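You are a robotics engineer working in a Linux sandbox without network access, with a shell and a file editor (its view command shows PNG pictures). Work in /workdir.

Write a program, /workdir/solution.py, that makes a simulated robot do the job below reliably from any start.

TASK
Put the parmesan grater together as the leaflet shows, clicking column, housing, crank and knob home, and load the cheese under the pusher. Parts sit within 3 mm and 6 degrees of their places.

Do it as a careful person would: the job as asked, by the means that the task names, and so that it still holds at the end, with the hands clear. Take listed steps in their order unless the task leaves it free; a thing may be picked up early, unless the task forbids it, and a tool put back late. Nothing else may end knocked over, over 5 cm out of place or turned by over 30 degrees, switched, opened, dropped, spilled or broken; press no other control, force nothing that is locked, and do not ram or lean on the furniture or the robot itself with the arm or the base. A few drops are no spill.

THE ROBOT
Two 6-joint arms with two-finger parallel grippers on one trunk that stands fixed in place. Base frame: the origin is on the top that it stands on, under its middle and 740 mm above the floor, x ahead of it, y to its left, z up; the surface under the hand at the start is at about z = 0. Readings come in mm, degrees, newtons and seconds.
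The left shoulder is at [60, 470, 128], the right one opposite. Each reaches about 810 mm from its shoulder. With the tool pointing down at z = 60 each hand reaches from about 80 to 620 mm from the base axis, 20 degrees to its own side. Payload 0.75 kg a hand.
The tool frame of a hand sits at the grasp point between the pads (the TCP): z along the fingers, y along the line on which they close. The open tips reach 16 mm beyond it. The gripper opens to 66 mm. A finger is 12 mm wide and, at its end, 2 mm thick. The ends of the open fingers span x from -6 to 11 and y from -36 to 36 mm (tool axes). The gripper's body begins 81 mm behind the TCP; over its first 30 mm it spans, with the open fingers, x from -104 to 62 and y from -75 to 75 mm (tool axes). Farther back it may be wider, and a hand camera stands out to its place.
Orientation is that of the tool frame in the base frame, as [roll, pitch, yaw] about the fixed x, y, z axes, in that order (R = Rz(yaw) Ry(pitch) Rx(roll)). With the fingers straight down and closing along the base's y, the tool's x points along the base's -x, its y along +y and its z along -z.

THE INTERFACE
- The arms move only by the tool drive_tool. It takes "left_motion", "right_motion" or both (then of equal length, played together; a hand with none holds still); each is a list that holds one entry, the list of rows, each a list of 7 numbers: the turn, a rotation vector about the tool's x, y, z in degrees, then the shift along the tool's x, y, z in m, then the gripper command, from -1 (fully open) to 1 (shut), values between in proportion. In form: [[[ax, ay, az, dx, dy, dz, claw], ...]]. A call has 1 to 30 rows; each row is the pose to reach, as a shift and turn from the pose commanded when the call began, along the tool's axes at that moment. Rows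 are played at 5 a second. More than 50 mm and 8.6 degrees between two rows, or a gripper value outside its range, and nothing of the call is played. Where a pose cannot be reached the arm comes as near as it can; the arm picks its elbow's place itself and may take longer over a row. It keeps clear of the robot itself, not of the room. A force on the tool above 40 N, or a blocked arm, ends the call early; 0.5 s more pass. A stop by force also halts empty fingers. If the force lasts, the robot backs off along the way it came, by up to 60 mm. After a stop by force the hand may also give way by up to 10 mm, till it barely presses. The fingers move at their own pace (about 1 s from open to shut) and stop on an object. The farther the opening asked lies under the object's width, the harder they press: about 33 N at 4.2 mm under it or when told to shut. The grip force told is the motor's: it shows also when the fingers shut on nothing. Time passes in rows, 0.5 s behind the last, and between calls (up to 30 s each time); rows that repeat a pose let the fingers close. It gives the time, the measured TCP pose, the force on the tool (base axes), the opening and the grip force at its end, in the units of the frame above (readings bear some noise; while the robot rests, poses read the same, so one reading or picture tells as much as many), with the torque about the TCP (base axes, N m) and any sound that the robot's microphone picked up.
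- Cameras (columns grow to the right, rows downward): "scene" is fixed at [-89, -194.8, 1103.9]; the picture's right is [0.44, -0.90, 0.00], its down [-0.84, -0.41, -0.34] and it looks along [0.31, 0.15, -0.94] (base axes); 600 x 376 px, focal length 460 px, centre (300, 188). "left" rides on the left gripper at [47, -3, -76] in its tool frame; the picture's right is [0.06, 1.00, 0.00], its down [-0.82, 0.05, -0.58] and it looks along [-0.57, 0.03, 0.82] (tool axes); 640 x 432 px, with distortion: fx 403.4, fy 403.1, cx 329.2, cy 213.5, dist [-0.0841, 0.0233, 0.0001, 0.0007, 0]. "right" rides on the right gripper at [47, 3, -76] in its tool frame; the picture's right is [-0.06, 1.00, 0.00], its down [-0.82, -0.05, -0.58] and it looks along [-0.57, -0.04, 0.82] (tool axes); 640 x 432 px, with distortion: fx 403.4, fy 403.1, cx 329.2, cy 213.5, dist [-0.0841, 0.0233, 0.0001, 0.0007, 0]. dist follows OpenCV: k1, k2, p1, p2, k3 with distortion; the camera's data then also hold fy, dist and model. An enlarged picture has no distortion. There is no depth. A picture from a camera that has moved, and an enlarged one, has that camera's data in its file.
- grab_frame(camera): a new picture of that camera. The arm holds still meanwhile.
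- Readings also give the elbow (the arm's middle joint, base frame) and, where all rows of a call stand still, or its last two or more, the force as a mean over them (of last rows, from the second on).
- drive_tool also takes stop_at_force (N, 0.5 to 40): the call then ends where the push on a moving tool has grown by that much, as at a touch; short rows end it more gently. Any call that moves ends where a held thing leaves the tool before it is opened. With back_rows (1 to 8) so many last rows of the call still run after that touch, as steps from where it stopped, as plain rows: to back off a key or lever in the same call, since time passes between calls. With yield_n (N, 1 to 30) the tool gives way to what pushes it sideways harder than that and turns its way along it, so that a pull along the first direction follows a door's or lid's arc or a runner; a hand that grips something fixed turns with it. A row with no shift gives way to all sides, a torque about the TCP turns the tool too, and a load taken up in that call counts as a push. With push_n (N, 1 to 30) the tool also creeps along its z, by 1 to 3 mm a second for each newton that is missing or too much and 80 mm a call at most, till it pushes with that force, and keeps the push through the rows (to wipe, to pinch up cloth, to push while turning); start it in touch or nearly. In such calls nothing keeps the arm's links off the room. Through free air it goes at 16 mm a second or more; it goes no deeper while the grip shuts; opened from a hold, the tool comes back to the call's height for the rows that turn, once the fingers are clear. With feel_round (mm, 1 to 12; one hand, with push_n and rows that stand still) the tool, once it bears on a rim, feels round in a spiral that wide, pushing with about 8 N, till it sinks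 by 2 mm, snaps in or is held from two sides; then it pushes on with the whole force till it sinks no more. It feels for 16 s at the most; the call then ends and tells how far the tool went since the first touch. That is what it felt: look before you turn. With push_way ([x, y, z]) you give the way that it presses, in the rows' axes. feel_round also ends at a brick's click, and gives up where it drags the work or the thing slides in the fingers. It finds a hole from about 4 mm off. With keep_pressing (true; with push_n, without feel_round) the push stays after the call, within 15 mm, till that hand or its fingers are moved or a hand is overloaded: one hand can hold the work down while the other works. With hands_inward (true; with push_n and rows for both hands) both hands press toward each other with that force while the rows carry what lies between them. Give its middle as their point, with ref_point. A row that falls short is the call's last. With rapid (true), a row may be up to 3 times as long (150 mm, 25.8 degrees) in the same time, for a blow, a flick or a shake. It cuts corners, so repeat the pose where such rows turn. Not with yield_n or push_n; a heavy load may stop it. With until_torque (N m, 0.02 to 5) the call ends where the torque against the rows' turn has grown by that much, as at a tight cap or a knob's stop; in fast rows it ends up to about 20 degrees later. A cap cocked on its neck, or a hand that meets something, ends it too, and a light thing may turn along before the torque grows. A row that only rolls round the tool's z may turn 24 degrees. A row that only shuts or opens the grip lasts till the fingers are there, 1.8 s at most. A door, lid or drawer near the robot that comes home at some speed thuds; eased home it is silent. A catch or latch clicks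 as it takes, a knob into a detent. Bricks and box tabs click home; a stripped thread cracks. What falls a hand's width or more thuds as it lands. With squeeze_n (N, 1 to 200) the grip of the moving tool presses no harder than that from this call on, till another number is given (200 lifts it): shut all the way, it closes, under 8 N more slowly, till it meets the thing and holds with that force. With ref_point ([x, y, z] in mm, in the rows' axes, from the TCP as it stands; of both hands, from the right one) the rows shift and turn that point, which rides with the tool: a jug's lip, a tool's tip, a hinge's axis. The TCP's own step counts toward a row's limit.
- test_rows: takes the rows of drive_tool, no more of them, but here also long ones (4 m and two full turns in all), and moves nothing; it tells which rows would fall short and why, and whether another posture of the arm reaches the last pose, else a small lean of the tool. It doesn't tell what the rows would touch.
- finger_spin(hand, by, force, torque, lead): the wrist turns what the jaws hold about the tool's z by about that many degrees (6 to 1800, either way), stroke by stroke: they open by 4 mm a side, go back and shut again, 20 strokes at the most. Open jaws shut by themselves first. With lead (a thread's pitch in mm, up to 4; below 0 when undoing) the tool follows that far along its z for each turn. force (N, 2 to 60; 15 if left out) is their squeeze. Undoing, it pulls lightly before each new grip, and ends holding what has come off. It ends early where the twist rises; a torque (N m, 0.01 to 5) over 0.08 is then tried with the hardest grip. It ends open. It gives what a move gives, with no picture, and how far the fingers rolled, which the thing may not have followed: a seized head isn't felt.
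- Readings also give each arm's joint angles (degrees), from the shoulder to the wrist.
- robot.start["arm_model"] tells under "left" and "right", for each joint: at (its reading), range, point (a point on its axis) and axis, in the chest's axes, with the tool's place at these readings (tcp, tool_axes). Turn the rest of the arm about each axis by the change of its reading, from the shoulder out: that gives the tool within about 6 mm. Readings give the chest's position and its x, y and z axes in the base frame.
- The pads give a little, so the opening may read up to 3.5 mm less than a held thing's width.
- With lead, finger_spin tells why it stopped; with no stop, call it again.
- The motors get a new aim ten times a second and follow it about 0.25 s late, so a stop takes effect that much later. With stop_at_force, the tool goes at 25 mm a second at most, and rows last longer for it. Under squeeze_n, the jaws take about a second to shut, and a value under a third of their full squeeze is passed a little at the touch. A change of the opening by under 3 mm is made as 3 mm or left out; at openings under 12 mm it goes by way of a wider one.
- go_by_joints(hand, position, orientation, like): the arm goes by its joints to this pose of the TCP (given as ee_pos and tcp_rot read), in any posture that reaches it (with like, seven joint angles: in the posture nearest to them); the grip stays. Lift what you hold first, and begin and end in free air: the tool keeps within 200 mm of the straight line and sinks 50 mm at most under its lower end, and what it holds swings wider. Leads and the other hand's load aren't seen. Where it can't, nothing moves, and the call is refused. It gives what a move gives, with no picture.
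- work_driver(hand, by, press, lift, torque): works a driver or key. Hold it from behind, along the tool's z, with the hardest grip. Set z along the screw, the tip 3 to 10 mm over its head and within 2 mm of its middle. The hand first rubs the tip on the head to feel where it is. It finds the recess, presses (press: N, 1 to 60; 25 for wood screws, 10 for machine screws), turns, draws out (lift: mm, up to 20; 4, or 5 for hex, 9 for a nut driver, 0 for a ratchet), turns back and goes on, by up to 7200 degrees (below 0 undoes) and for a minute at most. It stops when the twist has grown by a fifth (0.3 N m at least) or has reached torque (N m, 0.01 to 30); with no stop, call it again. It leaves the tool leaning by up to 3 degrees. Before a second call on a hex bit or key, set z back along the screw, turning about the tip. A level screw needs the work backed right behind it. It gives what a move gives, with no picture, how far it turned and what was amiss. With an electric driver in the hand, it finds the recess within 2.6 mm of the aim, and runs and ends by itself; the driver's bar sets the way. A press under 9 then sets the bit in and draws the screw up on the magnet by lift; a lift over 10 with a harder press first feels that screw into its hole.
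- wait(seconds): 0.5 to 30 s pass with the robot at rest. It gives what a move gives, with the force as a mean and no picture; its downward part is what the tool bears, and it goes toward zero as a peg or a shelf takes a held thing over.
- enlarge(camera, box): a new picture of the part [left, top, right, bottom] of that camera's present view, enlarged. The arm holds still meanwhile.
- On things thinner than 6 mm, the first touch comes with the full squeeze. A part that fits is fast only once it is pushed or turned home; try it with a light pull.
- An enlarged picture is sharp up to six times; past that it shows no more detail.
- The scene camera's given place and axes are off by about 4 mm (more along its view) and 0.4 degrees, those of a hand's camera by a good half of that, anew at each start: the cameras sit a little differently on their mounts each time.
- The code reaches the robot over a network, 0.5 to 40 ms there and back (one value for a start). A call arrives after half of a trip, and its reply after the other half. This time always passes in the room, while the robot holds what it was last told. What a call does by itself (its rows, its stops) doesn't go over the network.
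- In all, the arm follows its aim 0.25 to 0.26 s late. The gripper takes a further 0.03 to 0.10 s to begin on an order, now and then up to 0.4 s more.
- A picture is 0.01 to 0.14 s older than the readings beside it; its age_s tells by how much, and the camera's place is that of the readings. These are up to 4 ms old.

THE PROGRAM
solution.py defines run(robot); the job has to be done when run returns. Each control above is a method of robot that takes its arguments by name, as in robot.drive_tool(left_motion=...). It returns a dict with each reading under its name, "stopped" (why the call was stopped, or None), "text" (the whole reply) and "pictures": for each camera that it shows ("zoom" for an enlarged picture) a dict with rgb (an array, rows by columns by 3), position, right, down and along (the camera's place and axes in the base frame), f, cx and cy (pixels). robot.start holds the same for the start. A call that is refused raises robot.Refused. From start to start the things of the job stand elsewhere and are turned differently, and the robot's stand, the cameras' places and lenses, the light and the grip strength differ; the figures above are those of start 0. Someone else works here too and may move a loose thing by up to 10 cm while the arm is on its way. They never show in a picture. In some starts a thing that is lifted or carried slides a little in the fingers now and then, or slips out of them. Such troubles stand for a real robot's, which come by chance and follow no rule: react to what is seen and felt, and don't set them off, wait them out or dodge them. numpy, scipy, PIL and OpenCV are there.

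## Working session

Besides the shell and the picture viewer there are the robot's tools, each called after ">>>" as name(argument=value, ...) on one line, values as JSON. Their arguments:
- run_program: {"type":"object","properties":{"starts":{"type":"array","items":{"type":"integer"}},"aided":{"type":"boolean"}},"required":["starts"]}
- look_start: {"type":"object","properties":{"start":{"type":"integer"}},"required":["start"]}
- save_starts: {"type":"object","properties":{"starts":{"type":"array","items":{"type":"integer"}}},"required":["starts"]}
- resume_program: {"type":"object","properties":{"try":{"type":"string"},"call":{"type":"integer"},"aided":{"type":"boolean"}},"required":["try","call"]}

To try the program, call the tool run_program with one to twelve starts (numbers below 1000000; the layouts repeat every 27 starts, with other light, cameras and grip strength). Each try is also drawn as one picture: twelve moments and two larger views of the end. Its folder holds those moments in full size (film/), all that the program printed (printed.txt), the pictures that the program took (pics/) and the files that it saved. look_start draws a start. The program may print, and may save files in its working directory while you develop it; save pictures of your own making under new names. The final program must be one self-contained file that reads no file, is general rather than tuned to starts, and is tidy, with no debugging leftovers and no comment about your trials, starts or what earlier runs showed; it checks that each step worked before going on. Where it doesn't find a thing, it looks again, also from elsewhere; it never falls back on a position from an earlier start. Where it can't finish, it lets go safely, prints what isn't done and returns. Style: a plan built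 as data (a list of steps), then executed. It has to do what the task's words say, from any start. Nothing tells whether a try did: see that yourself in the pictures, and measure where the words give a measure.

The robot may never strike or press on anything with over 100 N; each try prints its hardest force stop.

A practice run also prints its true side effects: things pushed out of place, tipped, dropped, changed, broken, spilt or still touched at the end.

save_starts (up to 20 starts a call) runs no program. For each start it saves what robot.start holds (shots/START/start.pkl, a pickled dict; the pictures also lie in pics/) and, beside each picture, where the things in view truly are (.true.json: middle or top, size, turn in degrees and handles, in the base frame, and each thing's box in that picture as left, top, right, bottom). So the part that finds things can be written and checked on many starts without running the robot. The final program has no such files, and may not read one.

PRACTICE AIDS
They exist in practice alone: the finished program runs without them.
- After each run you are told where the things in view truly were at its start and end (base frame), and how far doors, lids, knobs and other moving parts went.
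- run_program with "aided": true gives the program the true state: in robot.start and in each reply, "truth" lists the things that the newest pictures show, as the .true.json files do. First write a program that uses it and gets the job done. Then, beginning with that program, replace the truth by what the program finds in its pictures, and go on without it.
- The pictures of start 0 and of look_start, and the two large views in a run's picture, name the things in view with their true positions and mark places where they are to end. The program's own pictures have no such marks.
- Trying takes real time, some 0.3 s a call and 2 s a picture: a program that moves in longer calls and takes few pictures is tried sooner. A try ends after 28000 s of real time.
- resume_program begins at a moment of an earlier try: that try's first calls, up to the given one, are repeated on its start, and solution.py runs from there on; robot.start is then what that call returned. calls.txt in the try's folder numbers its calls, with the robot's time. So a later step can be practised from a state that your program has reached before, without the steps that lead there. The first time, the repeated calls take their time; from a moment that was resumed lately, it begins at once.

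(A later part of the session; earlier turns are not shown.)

>>> run_program(starts=[8], aided=true)

```text
start 8: the program ran to its end; ended at 2 s after 12 calls; force stops 0; side effects: none; picture: runs/003_start8/film.png
truly, at the start (base frame, mm): grater base middle [347.0, -14.0, 19.0], turned -100.0 degrees; cheese bowl middle [357.0, 238.0, 35.0], turned -97.0 degrees; grating drum middle [197.0, 278.0, 46.0], turned -80.0 degrees; grater hopper middle [392.0, -307.0, 28.0], turned 81.0 degrees; parmesan chunk middle [266.0, 218.0, 28.0], turned 77.0 degrees; cheese pusher middle [313.0, -205.0, 45.0], turned 139.0 degrees; grater column middle [154.0, -369.0, 41.0], turned 121.0 degrees; grater housing middle [428.0, -198.0, 71.0], turned 60.0 degrees; grater crank middle [133.0, -265.0, 14.0], turned 123.0 degrees; grater knob middle [277.0, -335.0, 29.0], turned -176.0 degrees; red napkin middle [297.0, -618.0, 20.0], its own corners [[263.0, -562.0, 1.0], [216.0, -631.0, 3.0], [271.0, -699.0, 16.0], [409.0, -534.0, 24.0]], 24% lying open; wide parts board middle [320.0, -290.0, 12.0], turned -90.0 degrees; table caddy middle [547.0, -613.0, 13.0], turned -90.0 degrees; small parts board middle [289.0, 272.0, 13.0], turned -97.0 degrees; leaflet middle [599.0, -17.0, 133.0], turned -88.0 degrees
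truly, at the end (base frame, mm): grater base middle [347.0, -14.0, 19.0], turned -100.0 degrees; cheese bowl middle [357.0, 238.0, 35.0], turned -97.0 degrees; grating drum middle [197.0, 278.0, 46.0], turned -80.0 degrees; grater hopper middle [392.0, -307.0, 28.0], turned 81.0 degrees; parmesan chunk middle [266.0, 218.0, 28.0], turned 77.0 degrees; cheese pusher middle [313.0, -205.0, 45.0], turned 139.0 degrees; grater column middle [154.0, -369.0, 41.0], turned 121.0 degrees; grater housing middle [428.0, -198.0, 71.0], turned 60.0 degrees; grater crank middle [133.0, -265.0, 14.0], turned 123.0 degrees; grater knob middle [277.0, -335.0, 29.0], turned -176.0 degrees; red napkin middle [297.0, -618.0, 20.0], its own corners [[263.0, -562.0, 1.0], [216.0, -631.0, 3.0], [271.0, -699.0, 16.0], [409.0, -534.0, 24.0]], 24% lying open; wide parts board middle [320.0, -290.0, 12.0], turned -90.0 degrees; table caddy middle [547.0, -613.0, 13.0], turned -90.0 degrees; small parts board middle [289.0, 272.0, 13.0], turned -97.0 degrees; leaflet middle [599.0, -17.0, 133.0], turned -88.0 degrees
ht_joint angles': [0.3, -2.6, 0.0, 81.6, 0.0, 102.2, 0.0], 'right_elbow': [106.1, -470.0, 430.0], 'chest position': [0.3, 0.1, 128.0], 'chest axes': [[1.0, 0.0, 0.0], [0.0, 1.0, 0.0], [0.0, 0.0, 1.0]], 'truth': [{'name': 'grater base', 'centre': [347.0, -14.0, 19.0], 'size': [230.0, 120.0, 38.0], 'yaw': -100.0, 'tilt': 0, 'foot_top_z': [0.0, 38.0]}, {'name': 'cheese bowl', 'centre': [357.0, 238.0, 35.0], 'size': [96.0, 96.0, 47.0], 'yaw': -97.0, 'tilt': 0, 'foot_top_z': [12.0, 59.0]}, {'name': 'grating drum', 'centre': [197.0, 278.0, 46.0], 'size': [52.0, 52.0, 104.0], 'yaw': -80.0, 'tilt': 90, 'foot_top_z': [20.0, 72.0]}, {'name': 'grater hopper', 'centre': [392.0, -307.0, 28.0],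 'size': [60.0, 60.0, 32.0], 'yaw': 81.0, 'tilt': 0, 'foot_top_z': [12.0, 44.0]}, {'name': 'parmesan chunk', 'centre': [266.0, 218.0, 28.0], 'size': [31.0, 31.0, 31.0], 'yaw': 77.0, 'tilt': 0, 'foot_top_z': [12.0, 43.0]}, {'name': 'cheese pusher', 'centre': [313.0, -205.0, 45.0], 'size': [42.0, 42.0, 66.0], 'yaw': 139.0, 'tilt': 0, 'foot_top_z': [12.0, 78.0]}, {'name': 'grater column', 'centre': [154.0, -369.0, 41.0], 'size': [30.0, 38.0, 82.0], 'yaw': 121.0, 'tilt': 0, 'foot_top_z': [0.0, 82.0]}, {'name': 'grater housing', 'centre': [428.0, -198.0, 71.0], 'size': [68.0, 56.0, 118.0], 'yaw': 60.0, 'tilt': 0, 'foot_top_z': [12.0, 130.0]}, {'name': 'grater crank', 'centre': [133.0, -265.0, 14.0], 'size': [84.0, 26.0, 27.0], 'yaw': 123.0, 'tilt': 0, 'foot_top_z': [0.0, 27.0]}, {'name': 'grater knob', 'centre': [277.0, -335.0, 29.0], 'size': [25.0, 25.0, 33.0], 'yaw': -176.0, 'tilt': 0, 'foot_top_z': [12.0, 45.0]}, {'name': 'red napkin', 'centre': [297.0, -618.0, 20.0], 'corners': [[213.0, -549.0, 37.0], [271.0, -699.0, 16.0], [405.0, -635.0, 29.0], [409.0, -534.0, 24.0]], 'top_z': 63.0, 'own_corners': [[263.0, -562.0, 1.0], [216.0, -631.0, 3.0], [271.0, -699.0, 16.0], [409.0, -534.0, 24.0]], 'lies_open': 0.24}, {'name': 'wide parts board', 'centre': [320.0, -290.0, 12.0], 'size': [220.0, 270.0, 23.0], 'yaw': -90.0, 'tilt': 0, 'foot_top_z': [0.0, 23.0]}, {'name': 'table caddy', 'centre': [547.0, -613.0, 13.0], 'size': [216.0, 274.0, 26.0], 'yaw': -90.0, 'tilt': 0, 'foot_top_z': [0.0, 26.0]}, {'name': 'small parts board', 'centre': [289.0, 272.0, 13.0], 'size': [200.0, 270.0, 25.0], 'yaw': -97.0, 'tilt': 0, 'foot_top_z': [0.0, 25.0]}, {'name': 'leaflet', 'centre': [599.0, -17.0, 133.0], 'size': [420.0, 193.0, 265.0], 'yaw': -88.0, 'tilt': 0, 'foot_top_z': [0.0, 265.0]}]} dict_keys([])
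```

```bash
cd /workdir; ls -R runs/003_start8; cat runs/003_start8/calls.txt; cut -c1-900 runs/003_start8/printed.txt; python3 - <<'E'
import json
names={}
for s in [20,21,22,23,24,25,26,0,27,7,34,19,46]:
    seen={}
    for c in('scene','left','right'):
        for t in json.load(open(f'shots/{s}/pics/000_{c}.true.json'))['things']:
            seen[t['name']]=t
    for n,t in seen.items(): names.setdefault(n,[]).append((s,t))
for n,l in names.items():
    print(n)
    for s,t in l: print('  ',s,t['centre'],t.get('size') if s==20 or 'caddy' in n else '',t.get('yaw'),t.get('tilt'),t.get('foot_top_z'))
E
```

```text
runs/003_start8:
calls.txt
film
film.png
pics
printed.txt
solution.py

runs/003_start8/film:
00_0s.png
01_0s.png
02_0s.png
03_0s.png
04_0s.png
05_0s.png
06_2s.png
07_2s.png
08_2s.png
09_2s.png
10_2s.png
11_2s.png

runs/003_start8/pics:
000_left.json
000_left.png
000_right.json
000_right.png
000_scene.json
000_scene.png
001_zoom.json
001_zoom.png
002_zoom.json
002_zoom.png
003_zoom.json
003_zoom.png
004_zoom.json
004_zoom.png
005_zoom.json
005_zoom.png
006_zoom.json
006_zoom.png
007_zoom.json
007_zoom.png
008_zoom.json
008_zoom.png
010_left.json
010_left.png
1 0.1 s enlarge
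2 0.1 s enlarge
3 0.1 s enlarge
4 0.1 s enlarge
5 0.2 s enlarge
6 0.2 s enlarge
7 0.2 s enlarge
8 0.3 s enlarge
9 1.0 s drive_tool
10 1.0 s grab_frame
11 1.1 s test_rows
12 2.1 s wait
dict_keys(['stopped', 'text', 'time', 'left_ee_pos', 'left_tcp_rot', 'left_ft_force', 'left_torque', 'left_opening', 'left_gripper_force', 'left_joint angles', 'left_elbow', 'right_ee_pos', 'right_tcp_rot', 'right_ft_force', 'right_torque', 'right_opening', 'right_gripper_force', 'right_joint angles', 'right_elbow', 'chest position', 'chest axes', 'truth', 'pictures', 'arm_model'])
['Refused', 'start']
1.045947551727295 dict_keys(['stopped', 'text', '1.83 times; it has an f, cx and cy of its own', 'truth', 'pictures']) 1.83 times; it has an f, cx and cy of its own {'position': array([  69.4, -352.4, 1052.3]), 'right': array([ 0.953, -0.303,  0.   ]), 'down': array([-0.2929, -0.9211, -0.2565]), 'along': array([ 0.0777,  0.2444, -0.9665]), 'f': 722.8, 'cx': 49.8, 'cy': 344.8, 'age_s': 0.027, 'rgb': (376, 600, 3)}
0.7183561325073242 {'position': array([  69.4, -352.4, 1052.3]), 'right': array([ 0.953, -0.303,  0.   ]), 'down': array([-0.2929, -0.9211, -0.2565]), 'along': array([ 0.0777,  0.2444, -0.9665]), 'f': 1481.8, 'cx': -188.8, 'cy': 706.9, 'age_s': 0.023, 'rgb': (376, 600, 3)}
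0.632357120513916 {'position': array([  69.4, -352.4, 1052.3]), 'right': array([ 0.953, -0.303,  0.   ]), 'down': array([-0.2929, -0.9211, -0.2565]), 'along': array([ 0.0777,  0.2444, -0.9665]), 'f': 1481.8, 'cx': -339.2, 'cy': 556.5, 'age_s': 0.02, 'rgb': (376, 600, 3)}
0.593163251876831 {'position': array([  69.4, -352.4, 1052.3]), 'right': array([ 0.953, -0.303,  0.   ]), 'down': array([-0.2929, -0.9211, -0.2565]), 'along': array([ 0.0777,  0.2444, -0.9665]), 'f': 1481.8, 'cx': -452.0, 'cy': 330.9, 'age_s': 0.017, 'rgb': (376, 600, 3)}
0.6142561435699463 {'position': array([  69.4, -352.4, 1052.3]), 'right': array([ 0.953, -0.303,  0.   ]), 'down': array([-0.2929, -0.9211, -0.2565]), 'along': array([ 0.0777,  0.2444, -0.9665]), 'f': 1481.8, 'cx': -226.4, 'cy': 330.9, 'age_s': 0.023, 'rgb': (376, 600, 3)}
0.6043989658355713 {'position': array([  69.4, -352.4, 1052.3]), 'right': array([ 0.953, -0.303,  0.   ]), 'down': array([-0.2929, -0.9211, -0.2565]), 'along': array([ 0.0777,  0.2444, -0.9665]), 'f': 1481.8, 'cx': -188.8, 'cy': 518.9, 'age_s': 0.02, 'rgb': (376, 600, 3)}
0.6284060478210449 {'position': array([  69.4, -352.4, 1052.3]), 'right': array([ 0.953, -0.303,  0.   ]), 'down': array([-0.2929, -0.9211, -0.2565]), 'along': array([ 0.0777,  0.2444, -0.9665]), 'f': 987.9, 'cx': 124.5, 'cy': 70.2, 'age_s': 0.017, 'rgb': (376, 600, 3)}
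0.7175164222717285 {'position': array([  69.4, -352.4, 1052.3]), 'right': array([ 0.953, -0.303,  0.   ]), 'down': array([-0.2929, -0.9211, -0.2565]), 'along': array([ 0.0777,  0.2444, -0.9665]), 'f': 779.9, 'cx': 250.5, 'cy': 372.0, 'age_s': 0.047, 'rgb': (376, 600, 3)}
0.9988350868225098 {'stopped': None, 'text': "time: 1.0\nleft_ee_pos: [282.9, 58.5, 305.1]\nleft_tcp_rot: [178.9, -0.6, 179.7]\nleft_ft_force: [-5.1, 9.5, -6.7]\nleft_torque: [-0.02, -0.05, 0.01]\nleft_opening: 65.9\nleft_gripper_force: 0.0\nleft_joint angles: [61.5, 36.2, 0.0, 19.3, 0.0, 125.8, 61.2]\nleft_elbow: [167.1, 272.0, 335.1]\nright_ee_pos: [396.0, -468.1, 287.7]\nright_tcp_rot: [-180.0, -1.2, -179.8]\nright_ft_force: [-0.7, 0.4, -1.1]\nright_torque: [-0.03, -0.01, -0.02]\nright_opening: 65.9\nright_gripper_force: 0.0\nright_joint angles: [0.3, -2.6, 0.0, 81.6, 0.0, 102.2, 0.0]\nright_elbow: [106.1, -470.0, 430.0]\nleft joints allow a turn about the tool's z of: [230.0, -110.0]\nchest position: [0.3, 0.1, 128.0]\nchest axes: [[1.0, 0.0, 0.0], [0.0, 1.0, 0.0], [0.0, 0.0, 1.0]]", 'time': 1.0, 'left_ee_pos': [282.9, 58.5, 305.1], 'left_tcp_rot': [178.9, -0.6, 179.7], 'left_ft_forc
1.0656006336212158 {'stopped': None, 'text': 'taken', 'taken': '', 'truth': [{'name': 'grater base', 'centre': [347.0, -14.0, 19.0], 'size': [230.0, 120.0, 38.0], 'yaw': -100.0, 'tilt': 0, 'foot_top_z': [0.0, 38.0]}, {'name': 'cheese bowl', 'centre': [357.0, 238.0, 35.0], 'size': [96.0, 96.0, 47.0], 'yaw': -97.0, 'tilt': 0, 'foot_top_z': [12.0, 59.0]}, {'name': 'grating drum', 'centre': [197.0, 278.0, 46.0], 'size': [52.0, 52.0, 104.0], 'yaw': -80.0, 'tilt': 90, 'foot_top_z': [20.0, 72.0]}, {'name': 'grater hopper', 'centre': [392.0, -307.0, 28.0], 'size': [60.0, 60.0, 32.0], 'yaw': 81.0, 'tilt': 0, 'foot_top_z': [12.0,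 44.0]}, {'name': 'parmesan chunk', 'centre': [266.0, 218.0, 28.0], 'size': [31.0, 31.0, 31.0], 'yaw': 77.0, 'tilt': 0, 'foot_top_z': [12.0, 43.0]}, {'name': 'cheese pusher', 'centre': [313.0, -205.0, 45.0], 'size': [42.0, 42.0, 66.0], 'yaw': 139.0, 'tilt': 0, 'foot_top_z'
0.3454253673553467 {'stopped': None, 'text': 'left hand would fall short: row 1, 2 (row 1: joint 5 at its end (1 is at the shoulder); short by 10.0 mm and 0.0 degrees; no clear posture reaches the last pose from here)', 'left hand would fall short': 'row 1, 2 (row 1: joint 5 at its end (1 is at the shoulder); short by 10.0 mm and 0.0 degrees; no clear posture reaches the last pose from here)', 'truth': [{'name': 'grater base', 'centre': [347.0, -14.0, 19.0], 'size': [230.0, 120.0, 38.0], 'yaw': -100.0, 'tilt': 0, 'foot_top_z': [0.0, 38.0]}, {'name': 'cheese bowl', 'centre': [357.0, 238.0, 35.0], 'size': [96.0, 96.0, 47.0], 'yaw': -97.0, 'tilt': 0, 'foot_top_z': [12.0, 59.0]}, {'name': 'grating drum', 'centre': [197.0, 278.0, 46.0], 'size': [52.0, 52.0, 104.0], 'yaw': -80.0, 'tilt': 90, 'foot_top_z': [20.0, 72.0]}, {'name': 'grater hopper', 'centre': [392.0, -307.0, 28.0], 'size': [60.0, 
1.1530301570892334 {'stopped': None, 'text': 'time: 2.1\nleft_ee_pos: [282.9, 58.5, 305.4]\nleft_tcp_rot: [178.9, -0.6, 179.7]\nleft_ft_force: [-5.0, 9.7, -6.6]\nleft_mean force: [-4.8, 9.36, -5.95]\nleft_torque: [-0.04, -0.09, -0.01]\nleft_opening: 65.9\nleft_gripper_force: 0.1\nleft_joint angles: [61.5, 36.4, 0.0, 18.9, 0.0, 125.9, 61.2]\nleft_elbow: [168.1, 270.9, 333.9]\nright_ee_pos: [396.0, -468.1, 287.7]\nright_tcp_rot: [-180.0, -1.2, -179.8]\nright_ft_force: [0.0, 0.4, -0.1]\nright_mean force: [0.13, 0.1, -0.29]\nright_torque: [-0.04, -0.01, -0.05]\nright_opening: 65.9\nright_gripper_force: 0.0\nright_joint angles: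 [0.3, -2.6, 0.0, 81.6, 0.0, 102.2, 0.0]\nright_elbow: [106.1, -470.0, 430.0]\nchest position: [0.3, 0.1, 128.0]\nchest axes: [[1.0, 0.0, 0.0], [0.0, 1.0, 0.0], [0.0, 0.0, 1.0]]', 'time': 2.1, 'left_ee_pos': [282.9, 58.5, 305.4], 'left_tcp_rot': [178.9, -0.6, 179.7], 'l
grater base
   20 [296.0, -9.0, 19.0] [230.0, 120.0, 38.0] -84.0 0 [0.0, 38.0]
   21 [298.0, 79.0, 19.0]  -79.0 0 [0.0, 38.0]
   22 [271.0, 95.0, 19.0]  -87.0 0 [0.0, 38.0]
   23 [279.0, 82.0, 19.0]  -94.0 0 [0.0, 38.0]
   24 [319.0, -24.0, 19.0]  -87.0 0 [0.0, 38.0]
   25 [267.0, 43.0, 19.0]  -89.0 0 [0.0, 38.0]
   26 [314.0, -46.0, 19.0]  -91.0 0 [0.0, 38.0]
   0 [341.0, -35.0, 19.0]  -86.0 0 [0.0, 38.0]
   27 [341.0, -35.0, 19.0]  -86.0 0 [0.0, 38.0]
   7 [272.0, -38.0, 19.0]  -86.0 0 [0.0, 38.0]
   34 [272.0, -38.0, 19.0]  -86.0 0 [0.0, 38.0]
   19 [273.0, 81.0, 19.0]  -93.0 0 [0.0, 38.0]
   46 [273.0, 81.0, 19.0]  -93.0 0 [0.0, 38.0]
cheese bowl
   20 [372.0, 275.0, 35.0] [96.0, 96.0, 47.0] 18.0 0 [12.0, 59.0]
   21 [341.0, 334.0, 35.0]  96.0 0 [12.0, 59.0]
   22 [311.0, 315.0, 35.0]  -99.0 0 [12.0, 59.0]
   23 [362.0, 345.0, 35.0]  69.0 0 [12.0, 59.0]
   24 [405.0, 265.0, 35.0]  -98.0 0 [12.0, 59.0]
   25 [368.0, 328.0, 35.0]  37.0 0 [12.0, 59.0]
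   26 [450.0, 141.0, 35.0]  93.0 0 [12.0, 59.0]
   0 [371.0, 247.0, 35.0]  -81.0 0 [12.0, 59.0]
   27 [371.0, 247.0, 35.0]  -81.0 0 [12.0, 59.0]
   7 [306.0, 229.0, 35.0]  -100.0 0 [12.0, 59.0]
   34 [306.0, 229.0, 35.0]  -100.0 0 [12.0, 59.0]
   19 [392.0, 305.0, 35.0]  -90.0 0 [12.0, 59.0]
   46 [392.0, 305.0, 35.0]  -90.0 0 [12.0, 59.0]
grating drum
   20 [216.0, 236.0, 46.0] [52.0, 52.0, 104.0] -73.0 90 [20.0, 72.0]
   21 [229.0, 328.0, 46.0]  -73.0 90 [20.0, 72.0]
   22 [211.0, 345.0, 46.0]  -75.0 90 [20.0, 72.0]
   23 [228.0, 326.0, 46.0]  -74.0 90 [20.0, 72.0]
   24 [220.0, 245.0, 46.0]  -74.0 90 [20.0, 72.0]
   25 [228.0, 276.0, 46.0]  -73.0 90 [20.0, 72.0]
   26 [228.0, 226.0, 46.0]  -58.0 90 [20.0, 72.0]
   0 [206.0, 243.0, 46.0]  -64.0 90 [20.0, 72.0]
   27 [206.0, 243.0, 46.0]  -64.0 90 [20.0, 72.0]
   7 [148.0, 278.0, 46.0]  -83.0 90 [20.0, 72.0]
   34 [148.0, 278.0, 46.0]  -83.0 90 [20.0, 72.0]
   19 [228.0, 326.0, 46.0]  -74.0 90 [20.0, 72.0]
   46 [228.0, 326.0, 46.0]  -74.0 90 [20.0, 72.0]
grater hopper
   20 [442.0, -402.0, 24.0] [60.0, 60.0, 32.0] 28.0 21 [-2.0, 49.0]
   21 [355.0, -240.0, 28.0]  -46.0 0 [12.0, 44.0]
   22 [365.0, -244.0, 28.0]  -15.0 0 [12.0, 44.0]
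   23 [458.0, -304.0, 22.0]  -45.0 15 [-1.0, 45.0]
   24 [418.0, -400.0, 28.0]  -9.0 0 [12.0, 44.0]
   25 [404.0, -280.0, 28.0]  -18.0 0 [12.0, 44.0]
   26 [452.0, -363.0, 28.0]  -143.0 0 [12.0, 44.0]
   0 [455.0, -412.0, 24.0]  76.0 15 [-2.0, 50.0]
   27 [455.0, -412.0, 24.0]  76.0 15 [-2.0, 50.0]
   7 [397.0, -391.0, 28.0]  -136.0 0 [12.0, 44.0]
   34 [397.0, -391.0, 28.0]  -136.0 0 [12.0, 44.0]
   19 [410.0, -295.0, 25.0]  35.0 17 [-2.0, 52.0]
   46 [410.0, -295.0, 25.0]  35.0 17 [-2.0, 52.0]
parmesan chunk
   20 [274.0, 327.0, 28.0] [31.0, 31.0, 31.0] -100.0 0 [12.0, 43.0]
   21 [222.0, 428.0, 28.0]  -108.0 0 [12.0, 43.0]
   22 [407.0, 415.0, 28.0]  32.0 0 [12.0, 43.0]
   23 [198.0, 423.0, 28.0]  129.0 0 [12.0, 43.0]
   24 [191.0, 333.0, 28.0]  -164.0 0 [12.0, 43.0]
   25 [264.0, 421.0, 16.0]  88.0 90 [0.0, 31.0]
   26 [403.0, 285.0, 28.0]  169.0 0 [12.0, 43.0]
   0 [345.0, 341.0, 28.0]  -147.0 0 [12.0, 43.0]
   27 [345.0, 341.0, 28.0]  -147.0 0 [12.0, 43.0]
   7 [324.0, 322.0, 28.0]  1.0 0 [12.0, 43.0]
   34 [324.0, 322.0, 28.0]  1.0 0 [12.0, 43.0]
   19 [338.0, 407.0, 28.0]  -73.0 0 [12.0, 43.0]
   46 [338.0, 407.0, 28.0]  -73.0 0 [12.0, 43.0]
cheese pusher
   20 [319.0, -279.0, 45.0] [42.0, 42.0, 66.0] -72.0 0 [12.0, 78.0]
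   21 [305.0, -165.0, 45.0]  -90.0 0 [12.0, 78.0]
   22 [242.0, -109.0, 45.0]  66.0 0 [12.0, 78.0]
   23 [379.0, -101.0, 45.0]  73.0 0 [12.0, 78.0]
   24 [282.0, -269.0, 45.0]  -44.0 0 [12.0, 78.0]
   25 [315.0, -182.0, 45.0]  -10.0 0 [12.0, 78.0]
   26 [484.0, -199.0, 27.0]  -180.0 67 [-5.0, 60.0]
   0 [299.0, -361.0, 45.0]  -85.0 0 [12.0, 78.0]
   27 [299.0, -361.0, 45.0]  -85.0 0 [12.0, 78.0]
   7 [281.0, -301.0, 45.0]  -174.0 0 [12.0, 78.0]
   34 [281.0, -301.0, 45.0]  -174.0 0 [12.0, 78.0]
   19 [297.0, -217.0, 45.0]  -58.0 0 [12.0, 78.0]
   46 [297.0, -217.0, 45.0]  -58.0 0 [12.0, 78.0]
grater column
   20 [111.0, -170.0, 15.0] [30.0, 38.0, 82.0] -55.0 90 [0.0, 30.0]
   21 [138.0, -176.0, 41.0]  -18.0 0 [0.0, 82.0]
   22 [185.0, -239.0, 53.0]  -105.0 0 [12.0, 94.0]
   23 [213.0, -250.0, 53.0]  -27.0 0 [12.0, 94.0]
   24 [116.0, -301.0, 15.0]  -56.0 90 [0.0, 30.0]
   25 [111.0, -198.0, 19.0]  118.0 90 [0.0, 38.0]
   26 [143.0, -337.0, 41.0]  108.0 0 [0.0, 82.0]
   0 [228.0, -266.0, 53.0]  -172.0 0 [12.0, 94.0]
   27 [228.0, -266.0, 53.0]  -172.0 0 [12.0, 94.0]
   7 [129.0, -321.0, 41.0]  3.0 0 [0.0, 82.0]
   34 [129.0, -321.0, 41.0]  3.0 0 [0.0, 82.0]
   19 [157.0, -291.0, 41.0]  7.0 0 [0.0, 82.0]
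   46 [157.0, -291.0, 41.0]  7.0 0 [0.0, 82.0]
grater housing
   20 [450.0, -215.0, 71.0] [68.0, 56.0, 118.0] -69.0 0 [12.0, 130.0]
   21 [396.0, -113.0, 71.0]  -165.0 0 [12.0, 130.0]
   22 [433.0, -112.0, 71.0]  63.0 0 [12.0, 130.0]
   23 [510.0, -99.0, 55.0]  93.0 46 [-6.0, 116.0]
   24 [441.0, -285.0, 71.0]  -42.0 0 [12.0, 130.0]
   25 [438.0, -150.0, 71.0]  -7.0 0 [12.0, 130.0]
   26 [395.0, -248.0, 71.0]  -90.0 0 [12.0, 130.0]
   0 [349.0, -221.0, 71.0]  58.0 0 [12.0, 130.0]
   27 [349.0, -221.0, 71.0]  58.0 0 [12.0, 130.0]
   7 [486.0, -92.0, 34.0]  124.0 90 [0.0, 68.0]
   34 [486.0, -92.0, 34.0]  124.0 90 [0.0, 68.0]
   19 [481.0, -134.0, 51.0]  -178.0 48 [-13.0, 116.0]
   46 [481.0, -134.0, 51.0]  -178.0 48 [-13.0, 116.0]
grater crank
   20 [209.0, -368.0, 26.0] [84.0, 26.0, 27.0] 102.0 0 [12.0, 39.0]
   21 [242.0, -272.0, 26.0]  -24.0 0 [12.0, 39.0]
   22 [173.0, -300.0, 23.0]  166.0 14 [-1.0, 47.0]
   23 [136.0, -241.0, 14.0]  -142.0 0 [0.0, 27.0]
   24 [228.0, -401.0, 26.0]  93.0 0 [12.0, 39.0]
   25 [161.0, -224.0, 21.0]  167.0 11 [-1.0, 43.0]
   26 [201.0, -261.0, 26.0]  -148.0 0 [12.0, 39.0]
   0 [225.0, -393.0, 26.0]  135.0 0 [12.0, 39.0]
   27 [225.0, -393.0, 26.0]  135.0 0 [12.0, 39.0]
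   7 [234.0, -383.0, 26.0]  -138.0 0 [12.0, 39.0]
   34 [234.0, -383.0, 26.0]  -138.0 0 [12.0, 39.0]
   19 [211.0, -201.0, 26.0]  103.0 0 [12.0, 39.0]
   46 [211.0, -201.0, 26.0]  103.0 0 [12.0, 39.0]
grater knob
   20 [314.0, -426.0, 12.0] [25.0, 25.0, 33.0] -179.0 88 [-6.0, 30.0]
   21 [395.0, -321.0, 12.0]  175.0 88 [-6.0, 30.0]
   22 [319.0, -109.0, 29.0]  -47.0 0 [12.0, 45.0]
   23 [344.0, -248.0, 29.0]  -15.0 0 [12.0, 45.0]
   24 [335.0, -375.0, 29.0]  120.0 0 [12.0, 45.0]
   25 [322.0, -257.0, 29.0]  165.0 0 [12.0, 45.0]
   26 [276.0, -338.0, 29.0]  54.0 0 [12.0, 45.0]
   0 [344.0, -317.0, 29.0]  9.0 0 [12.0, 45.0]
   27 [344.0, -317.0, 29.0]  9.0 0 [12.0, 45.0]
   7 [454.0, -310.0, 29.0]  96.0 0 [12.0, 45.0]
   34 [454.0, -310.0, 29.0]  96.0 0 [12.0, 45.0]
   19 [210.0, -104.0, 29.0]  61.0 0 [12.0, 45.0]
   46 [210.0, -104.0, 29.0]  61.0 0 [12.0, 45.0]
small parts board
   20 [308.0, 238.0, 13.0] [200.0, 270.0, 25.0] -91.0 0 [0.0, 25.0]
   21 [321.0, 336.0, 13.0]  -88.0 0 [0.0, 25.0]
   22 [303.0, 343.0, 13.0]  -94.0 0 [0.0, 25.0]
   23 [320.0, 330.0, 13.0]  -90.0 0 [0.0, 25.0]
   24 [312.0, 244.0, 13.0]  -93.0 0 [0.0, 25.0]
   25 [320.0, 280.0, 13.0]  -90.0 0 [0.0, 25.0]
   26 [320.0, 230.0, 13.0]  -90.0 0 [0.0, 25.0]
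   0 [296.0, 261.0, 13.0]  -81.0 0 [0.0, 25.0]
   27 [296.0, 261.0, 13.0]  -81.0 0 [0.0, 25.0]
   7 [240.0, 266.0, 13.0]  -100.0 0 [0.0, 25.0]
   34 [240.0, 266.0, 13.0]  -100.0 0 [0.0, 25.0]
   19 [320.0, 330.0, 13.0]  -90.0 0 [0.0, 25.0]
   46 [320.0, 330.0, 13.0]  -90.0 0 [0.0, 25.0]
wide parts board
   20 [320.0, -290.0, 12.0] [220.0, 270.0, 23.0] -90.0 0 [0.0, 23.0]
   21 [320.0, -190.0, 12.0]  -90.0 0 [0.0, 23.0]
   22 [317.0, -197.0, 12.0]  -89.0 0 [0.0, 23.0]
   23 [320.0, -190.0, 12.0]  -90.0 0 [0.0, 23.0]
   24 [313.0, -334.0, 12.0]  -86.0 0 [0.0, 23.0]
   25 [320.0, -240.0, 12.0]  -90.0 0 [0.0, 23.0]
   26 [320.0, -290.0, 12.0]  -90.0 0 [0.0, 23.0]
   0 [336.0, -295.0, 12.0]  -86.0 0 [0.0, 23.0]
   27 [336.0, -295.0, 12.0]  -86.0 0 [0.0, 23.0]
   7 [320.0, -290.0, 12.0]  -91.0 0 [0.0, 23.0]
   34 [320.0, -290.0, 12.0]  -91.0 0 [0.0, 23.0]
   19 [299.0, -185.0, 12.0]  -83.0 0 [0.0, 23.0]
   46 [299.0, -185.0, 12.0]  -83.0 0 [0.0, 23.0]
leaflet
   20 [606.0, -45.0, 133.0] [420.0, 193.0, 265.0] -89.0 0 [0.0, 265.0]
   21 [603.0, 68.0, 133.0]  -92.0 0 [0.0, 265.0]
   22 [590.0, 73.0, 133.0]  -89.0 0 [0.0, 265.0]
   24 [585.0, -14.0, 133.0]  -90.0 0 [0.0, 265.0]
   25 [605.0, -23.0, 133.0]  -88.0 0 [0.0, 265.0]
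   26 [610.0, -25.0, 133.0]  -90.0 0 [0.0, 265.0]
   0 [606.0, -32.0, 133.0]  -90.0 0 [0.0, 265.0]
   27 [606.0, -32.0, 133.0]  -90.0 0 [0.0, 265.0]
   7 [614.0, -17.0, 133.0]  -89.0 0 [0.0, 265.0]
   34 [614.0, -17.0, 133.0]  -89.0 0 [0.0, 265.0]
   19 [596.0, 75.0, 133.0]  -90.0 0 [0.0, 265.0]
   46 [596.0, 75.0, 133.0]  -90.0 0 [0.0, 265.0]
roasting pan
   20 [550.0, 375.0, 12.0] [316.0, 142.0, 24.0] -90.0 0 [0.0, 24.0]
   23 [550.0, 475.0, 12.0]  -90.0 0 [0.0, 24.0]
   25 [550.0, 425.0, 12.0]  -90.0 0 [0.0, 24.0]
   26 [550.0, 375.0, 12.0]  -90.0 0 [0.0, 24.0]
   0 [550.0, 375.0, 12.0]  -90.0 0 [0.0, 24.0]
   27 [550.0, 375.0, 12.0]  -90.0 0 [0.0, 24.0]
   7 [550.0, 375.0, 12.0]  -90.0 0 [0.0, 24.0]
   34 [550.0, 375.0, 12.0]  -90.0 0 [0.0, 24.0]
   46 [550.0, 475.0, 12.0]  -90.0 0 [0.0, 24.0]
red napkin
   21 [297.0, -518.0, 20.0]  None None None
   22 [297.0, -518.0, 20.0]  None None None
   23 [297.0, -518.0, 20.0]  None None None
   19 [297.0, -518.0, 20.0]  None None None
   46 [297.0, -518.0, 20.0]  None None None
table caddy
   21 [547.0, -513.0, 13.0] [216.0, 274.0, 26.0] -90.0 0 [0.0, 26.0]
   22 [547.0, -513.0, 13.0] [216.0, 274.0, 26.0] -90.0 0 [0.0, 26.0]
   23 [547.0, -513.0, 13.0] [216.0, 274.0, 26.0] -90.0 0 [0.0, 26.0]
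   19 [547.0, -513.0, 13.0] [216.0, 274.0, 26.0] -90.0 0 [0.0, 26.0]
   46 [547.0, -513.0, 13.0] [216.0, 274.0, 26.0] -90.0 0 [0.0, 26.0]
orange t-shirt
   23 [282.0, 636.0, 32.0]  None None None
   25 [282.0, 586.0, 32.0]  None None None
```

```bash
cd /workdir && cat > dev/mont.py <<'E'
import sys, numpy as np, cv2
def mont(out, files, cols=3, scale=1.0, rot=False, label=True):
    ims=[]
    for f in files:
        im=cv2.imread(f) if isinstance(f,str) else f
        if rot: im=im[::-1,::-1].copy()
        if scale!=1: im=cv2.resize(im,None,fx=scale,fy=scale,interpolation=cv2.INTER_AREA if scale<1 else cv2.INTER_CUBIC)
        if label and isinstance(f,str): cv2.putText(im,'/'.join(f.split('/')[-3::2])[:-4],(3,14),0,0.45,(0,255,255),1)
        ims.append(im)
    h=max(i.shape[0] for i in ims); w=max(i.shape[1] for i in ims)
    rows=(len(ims)+cols-1)//cols
    M=np.zeros((rows*h,cols*w,3),np.uint8)
    for k,i in enumerate(ims): M[k//cols*h:k//cols*h+i.shape[0],k%cols*w:k%cols*w+i.shape[1]]=i
    cv2.imwrite(out,M)
if __name__=='__main__':
    a=sys.argv
    mont(a[1],a[4:],int(a[2]),abs(float(a[3])),float(a[3])<0)
E
python3 dev/mont.py pics/m.png 3 1 runs/003_start8/pics/00[1-8]_zoom.png; ls runs; python3 -c "
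from PIL import Image; print(Image.open('runs/003_start8/film.png').size, Image.open('runs/003_start8/film/00_0s.png').size)"
```

```text
003_start8
(1280, 1000) (640, 400)
```

View /workdir/pics/m.png

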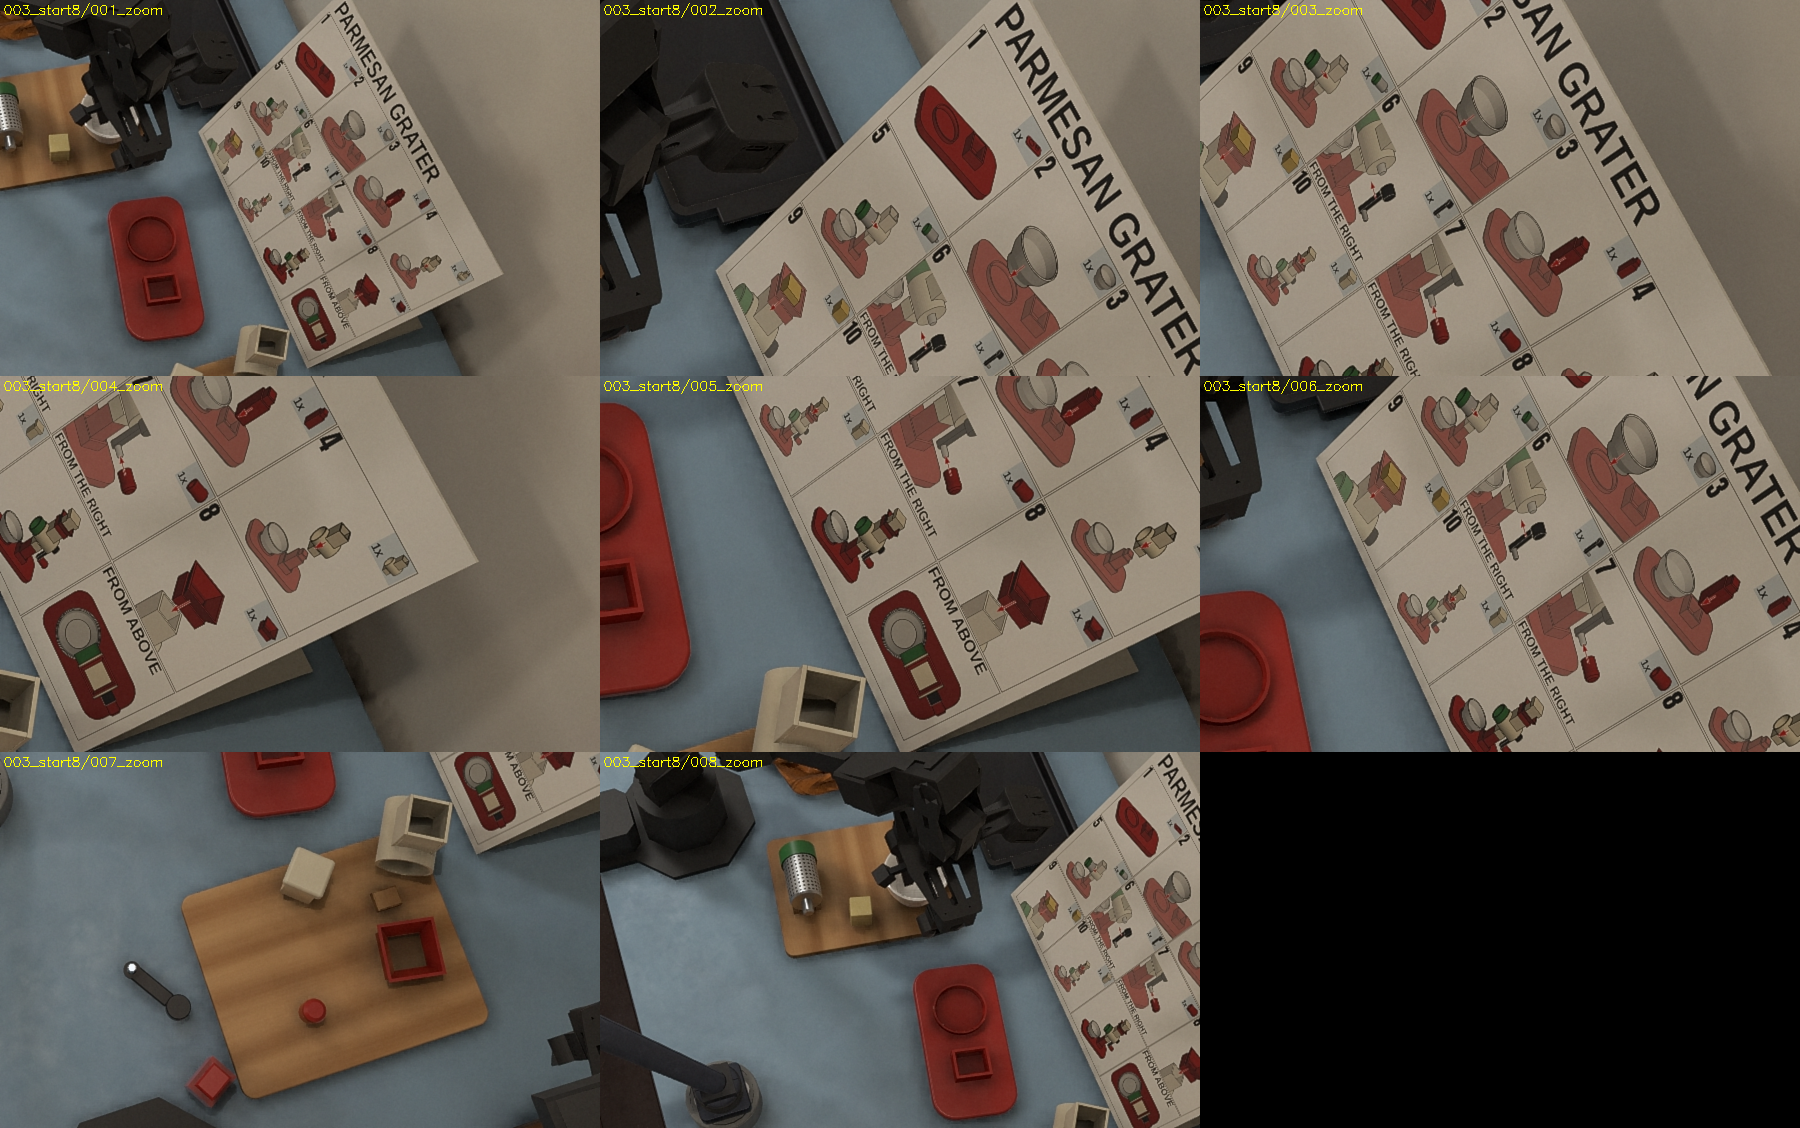

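View /workdir/runs/003_start8/film.png

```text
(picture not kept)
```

```bash
cd /workdir && cat > dev/kin.py <<'E'
import itertools
import math

import cv2
import numpy as np
from scipy import ndimage
from scipy.spatial.transform import Rotation

# ----------------------------------------------------------------------------------------------
# Poses (4 x 4, millimetres and degrees) and the arms' kinematics
# ----------------------------------------------------------------------------------------------
X, Y, Z = np.eye(3)
SIDE = {"left": 1.0, "right": -1.0}
OTHER = {"left": "right", "right": "left"}
UPPER_ARM, FOREARM, HAND_LENGTH = np.array([59.55, 0.0, 300.0]), 300.0, 199.8
JOINT_LOW = np.array([-175.0, -104.0, 2.0, -175.0, -105.0, -175.0])
JOINT_HIGH = np.array([175.0, 70.0, 178.0, 175.0, 126.0, 175.0])


def unit(v):
    v = np.asarray(v, float)
    return v / np.maximum(np.linalg.norm(v, axis=-1, keepdims=True), 1e-12)


def norm(v):
    return float(np.linalg.norm(v))


def turn(vector):
    """Rotation matrix of a rotation vector in degrees."""
    return cv2.Rodrigues(np.radians(np.asarray(vector, float)))[0]


def turn_vector(matrix):
    return Rotation.from_matrix(matrix[:3, :3]).as_rotvec(degrees=True)


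def pose(rotation=None, at=(0, 0, 0)):
    result = np.eye(4)
    if rotation is not None:
        result[:3, :3] = rotation
    result[:3, 3] = at
    return result


def shift(*vector):
    return pose(None, np.ravel(vector))


def spin(vector):
    return pose(turn(vector))


def inverse(t):
    return pose(t[:3, :3].T, -t[:3, :3].T @ t[:3, 3])


def apply(t, points):
    return np.asarray(points, float) @ t[:3, :3].T + t[:3, 3]


def angle_between(a, b):
    return math.degrees(math.acos(max(-1.0, min(1.0, float(np.dot(unit(a), unit(b)))))))


def gap(a, b, point=(0, 0, 0)):
    """Distance (at a point of the body) and angle between two poses."""
    cosine = (np.sum(a[:3, :3] * b[:3, :3]) - 1) / 2
    return norm(apply(a, point) - apply(b, point)), math.degrees(math.acos(max(-1, min(1, cosine))))


def blend(a, b, share):
    step = turn_vector(a[:3, :3].T @ b[:3, :3])
    return pose(a[:3, :3] @ turn(step * share), a[:3, 3] + share * (b[:3, 3] - a[:3, 3]))


def frame(z, y, at=(0, 0, 0)):
    """The pose with this z axis whose y axis lies nearest to y."""
    z = unit(z)
    x = unit(np.cross(y, z))
    return pose(np.column_stack([x, np.cross(z, x), z]), at)


def about_y(degrees):
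    c, s = math.cos(math.radians(degrees)), math.sin(math.radians(degrees))
    return np.array([[c, 0, s], [0, 1, 0], [-s, 0, c]])


def about_z(degrees):
    c, s = math.cos(math.radians(degrees)), math.sin(math.radians(degrees))
    return np.array([[c, -s, 0], [s, c, 0], [0, 0, 1]])


def shoulder(hand):
    return np.array([60.0, 470.0 * SIDE[hand], 128.0])


def arm_chain(hand, q):
    """Elbow, wrist, tool pose and the six joint axes at joint angles q."""
    sign = -SIDE[hand]
    waist = about_z(sign * q[0])
    fore = waist @ about_y(q[1] + q[2])
    rolled = fore @ about_z(sign * q[3])
    tool = rolled @ about_y(q[4]) @ about_z(sign * q[5])
    elbow = shoulder(hand) + waist @ about_y(q[1]) @ UPPER_ARM
    wrist = elbow + FOREARM * fore[:, 2]
    axes = np.array([sign * Z, waist[:, 1], waist[:, 1], sign * fore[:, 2], rolled[:, 1],
                     sign * tool[:, 2]])
    return elbow, wrist, pose(tool, wrist + HAND_LENGTH * tool[:, 2]), axes


def tool_pose(hand, q):
    return arm_chain(hand, q)[2]


def jacobian(hand, q):
    """Shift (mm) and turn (degrees) of the tool, in base axes, for a degree of each joint."""
    elbow, wrist, tool, axes = arm_chain(hand, q)
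    pivots = np.array([shoulder(hand), shoulder(hand), elbow, wrist, wrist, wrist])
    return np.vstack([np.radians(np.cross(axes, tool[:3, 3] - pivots)).T, axes.T])


def postures(hand, tool, margin=3.0):
    """All joint angles, elbow up, that reach the tool pose with this margin to the joints' ends."""
    sign = -SIDE[hand]
    reach = tool[:3, 3] - HAND_LENGTH * tool[:3, 2] - shoulder(hand)
    upper, span = norm(UPPER_ARM), norm(reach)
    bend = (span ** 2 - upper ** 2 - FOREARM ** 2) / (2 * upper * FOREARM)
    if not -0.95 < bend < 0.985:
        return []
    bend = math.acos(bend)
    lean = (math.atan2(math.hypot(reach[0], reach[1]), reach[2])
            - math.atan2(FOREARM * math.sin(bend), upper + FOREARM * math.cos(bend)))
    crook = math.atan2(UPPER_ARM[0], UPPER_ARM[2])
    yaw, q2, q3 = np.degrees([math.atan2(reach[1], reach[0]), lean - crook, bend + crook])
    m = (about_z(yaw) @ about_y(q2 + q3)).T @ tool[:3, :3]
    found = []
    for flip in (1, -1):
        q4 = math.atan2(flip * m[1, 2], flip * m[0, 2])
        q5 = flip * math.acos(max(-1.0, min(1.0, m[2, 2])))
        q6 = math.atan2(flip * m[2, 1], -flip * m[2, 0])
        q = np.array([sign * yaw, q2, q3, *np.degrees([sign * q4, q5, sign * q6])])
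        if np.all(q > JOINT_LOW + margin) and np.all(q < JOINT_HIGH - margin):
            found.append(q)
    return found
E
cat > dev/xbase.py <<'E'

import pickle, time
class Rig:
    def __init__(s, robot):
        s.robot=robot; s.last=robot.start; s.log=[]; s.n=0; s.truth={}
        s.note(robot.start)
        s.cmd={}; s.claw={h:-1 for h in SIDE}
        for h in SIDE:
            T=s.read(h); q=s.q(h)
            s.cmd[h]=T
    def note(s,r):
        for t in r.get('truth',[]): s.truth[t['name']]=t
    def call(s,name,tag='',**kw):
        t=time.time(); r=getattr(s.robot,name)(**kw); s.n+=1
        if 'time' in r: s.last=r
        s.note(r)
        s.log.append(dict(n=s.n,name=name,tag=tag,kw=kw,real=time.time()-t,cmd={h:s.cmd[h].copy() for h in SIDE},q={h:s.q(h) for h in SIDE},tool={h:s.read(h) for h in SIDE},
            r={k:v for k,v in r.items() if k!='pictures'},pics={c:{k:v for k,v in p.items() if k!='rgb'} for c,p in r['pictures'].items()}))
        return r
    def save(s): pickle.dump(s.log,open('log.pkl','wb'))
    def q(s,h): return np.delete(np.array(s.last[h+'_joint angles'],float),2)
    def read(s,h): return pose(Rotation.from_euler('xyz',s.last[h+'_tcp_rot'],degrees=True).as_matrix(),s.last[h+'_ee_pos'])
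    def joints(s,h,T,like=None):
        kw={}
        if like is not None: kw['like']=[float(v) for v in np.insert(like,2,0)]
        s.cmd[h]=T
        return s.call('go_by_joints',hand=h,position=T[:3,3].tolist(),orientation=Rotation.from_matrix(T[:3,:3]).as_euler('xyz',degrees=True).tolist(),**kw)
    def rows(s,h,poses,claw=None,**kw):
        if claw is not None: s.claw[h]=claw
        for i in range(0,len(poses),30):
            inv=inverse(s.cmd[h]); rows=[]
            for T in poses[i:i+30]:
                D=inv@T; rows.append([*turn_vector(D).tolist(),*(D[:3,3]/1000).tolist(),float(s.claw[h])])
            s.cmd[h]=T
            r=s.call('drive_tool',**{h+'_motion':[rows]},**kw)
            if r['stopped']: print('STOP',s.n,r['stopped']); break
        return r
    def line(s,h,T,step=30,dstep=7,claw=None,hold=0,**kw):
        d,a=gap(s.cmd[h],T); n=max(1,math.ceil(max(d/step,a/dstep)))
        return s.rows(h,[blend(s.cmd[h],T,(i+1)/n) for i in range(n)]+[T]*hold,claw,**kw)
    def swing(s,h,T):
        q0=min(postures(h,s.cmd[h],-5),key=lambda q:np.abs(q-s.q(h)).sum())
        q1=[q for q in postures(h,T) if q[4]>0][0]
        for n in range(1,200):
            P=[s.cmd[h]]+[tool_pose(h,q0+(q1-q0)*(i+1)/n) for i in range(n)]
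            G=np.array([gap(a,b) for a,b in zip(P,P[1:])])
            if G[:,0].max()<45 and G[:,1].max()<8.4: break
        return s.rows(h,P[1:]+[P[-1]])
    def zoom(s,cam,u,v,k,tag=''):
        W,H=(600,376) if cam=='scene' else (640,432)
        w,h=W/k/2,H/k/2
        u=min(max(u,w),W-w); v=min(max(v,h),H-h)
        return s.call('enlarge',tag,camera=cam,box=[int(round(x)) for x in (u-w,v-h,u+w,v+h)])['pictures']['zoom']
    def grab(s,cam,tag=''): return s.call('grab_frame',tag,camera=cam)['pictures'][cam]
def campose(p): return pose(Rotation.from_matrix(np.column_stack([p['right'],p['down'],p['along']])).as_matrix(),p['position'])
def proj(p,P):
    c=apply(inverse(campose(p)),P); return p['f']*c[0]/c[2]+p['cx'],p['f']*c[1]/c[2]+p['cy']
def run(robot):
    R=Rig(robot)
    R.mount={h:inverse(R.read(h))@campose(robot.start['pictures'][h]) for h in SIDE} if robot.start.get('pictures',{}).get('left') else None
    try: main(R)
    finally: R.save()
E
cat > dev/x1.py <<'E'
def main(R):
    print(R.mount)
    DOWN=frame(-Z,Y)
    R.joints('left',shift(330,400,280)@DOWN)
    T=shift(370,-30,330)@spin([0,-20,0])@DOWN
    R.joints('right',shift(300,-200,280)@DOWN)
    R.swing('right',T)
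    p=R.grab('right')
    for v in (72,216,360):
        for u in (107,320,533): R.zoom('right',u,v,2.8)
    for l in R.log:
        if 'time' in l['r']: print(l['name'],l['real'],l['r']['time'],l['cmd']['right'][:3,3],l['tool']['right'][:3,3],tool_pose('right',l['q']['right'])[:3,3],l['q']['right'],postures('right',l['cmd']['right']))
E
cat dev/kin.py dev/xbase.py dev/x1.py > solution.py; python3 -c "
from solution import *
print(postures('right',shift(370,-30,330)@spin([0,-20,0])@frame(-Z,Y)))
print(tool_pose('left',[52.28, 20.54,55.87, 0.01, 104.94, 52.02]))"
```

```text
[]
[[-9.99883064e-01  4.71518338e-03 -1.45473319e-02  3.34009779e+02]
 [ 4.44524336e-03  9.99818370e-01  1.85328426e-02  1.15673352e+02]
 [ 1.46320754e-02  1.84660090e-02 -9.99722416e-01  2.58781658e+02]
 [ 0.00000000e+00  0.00000000e+00  0.00000000e+00  1.00000000e+00]]
```

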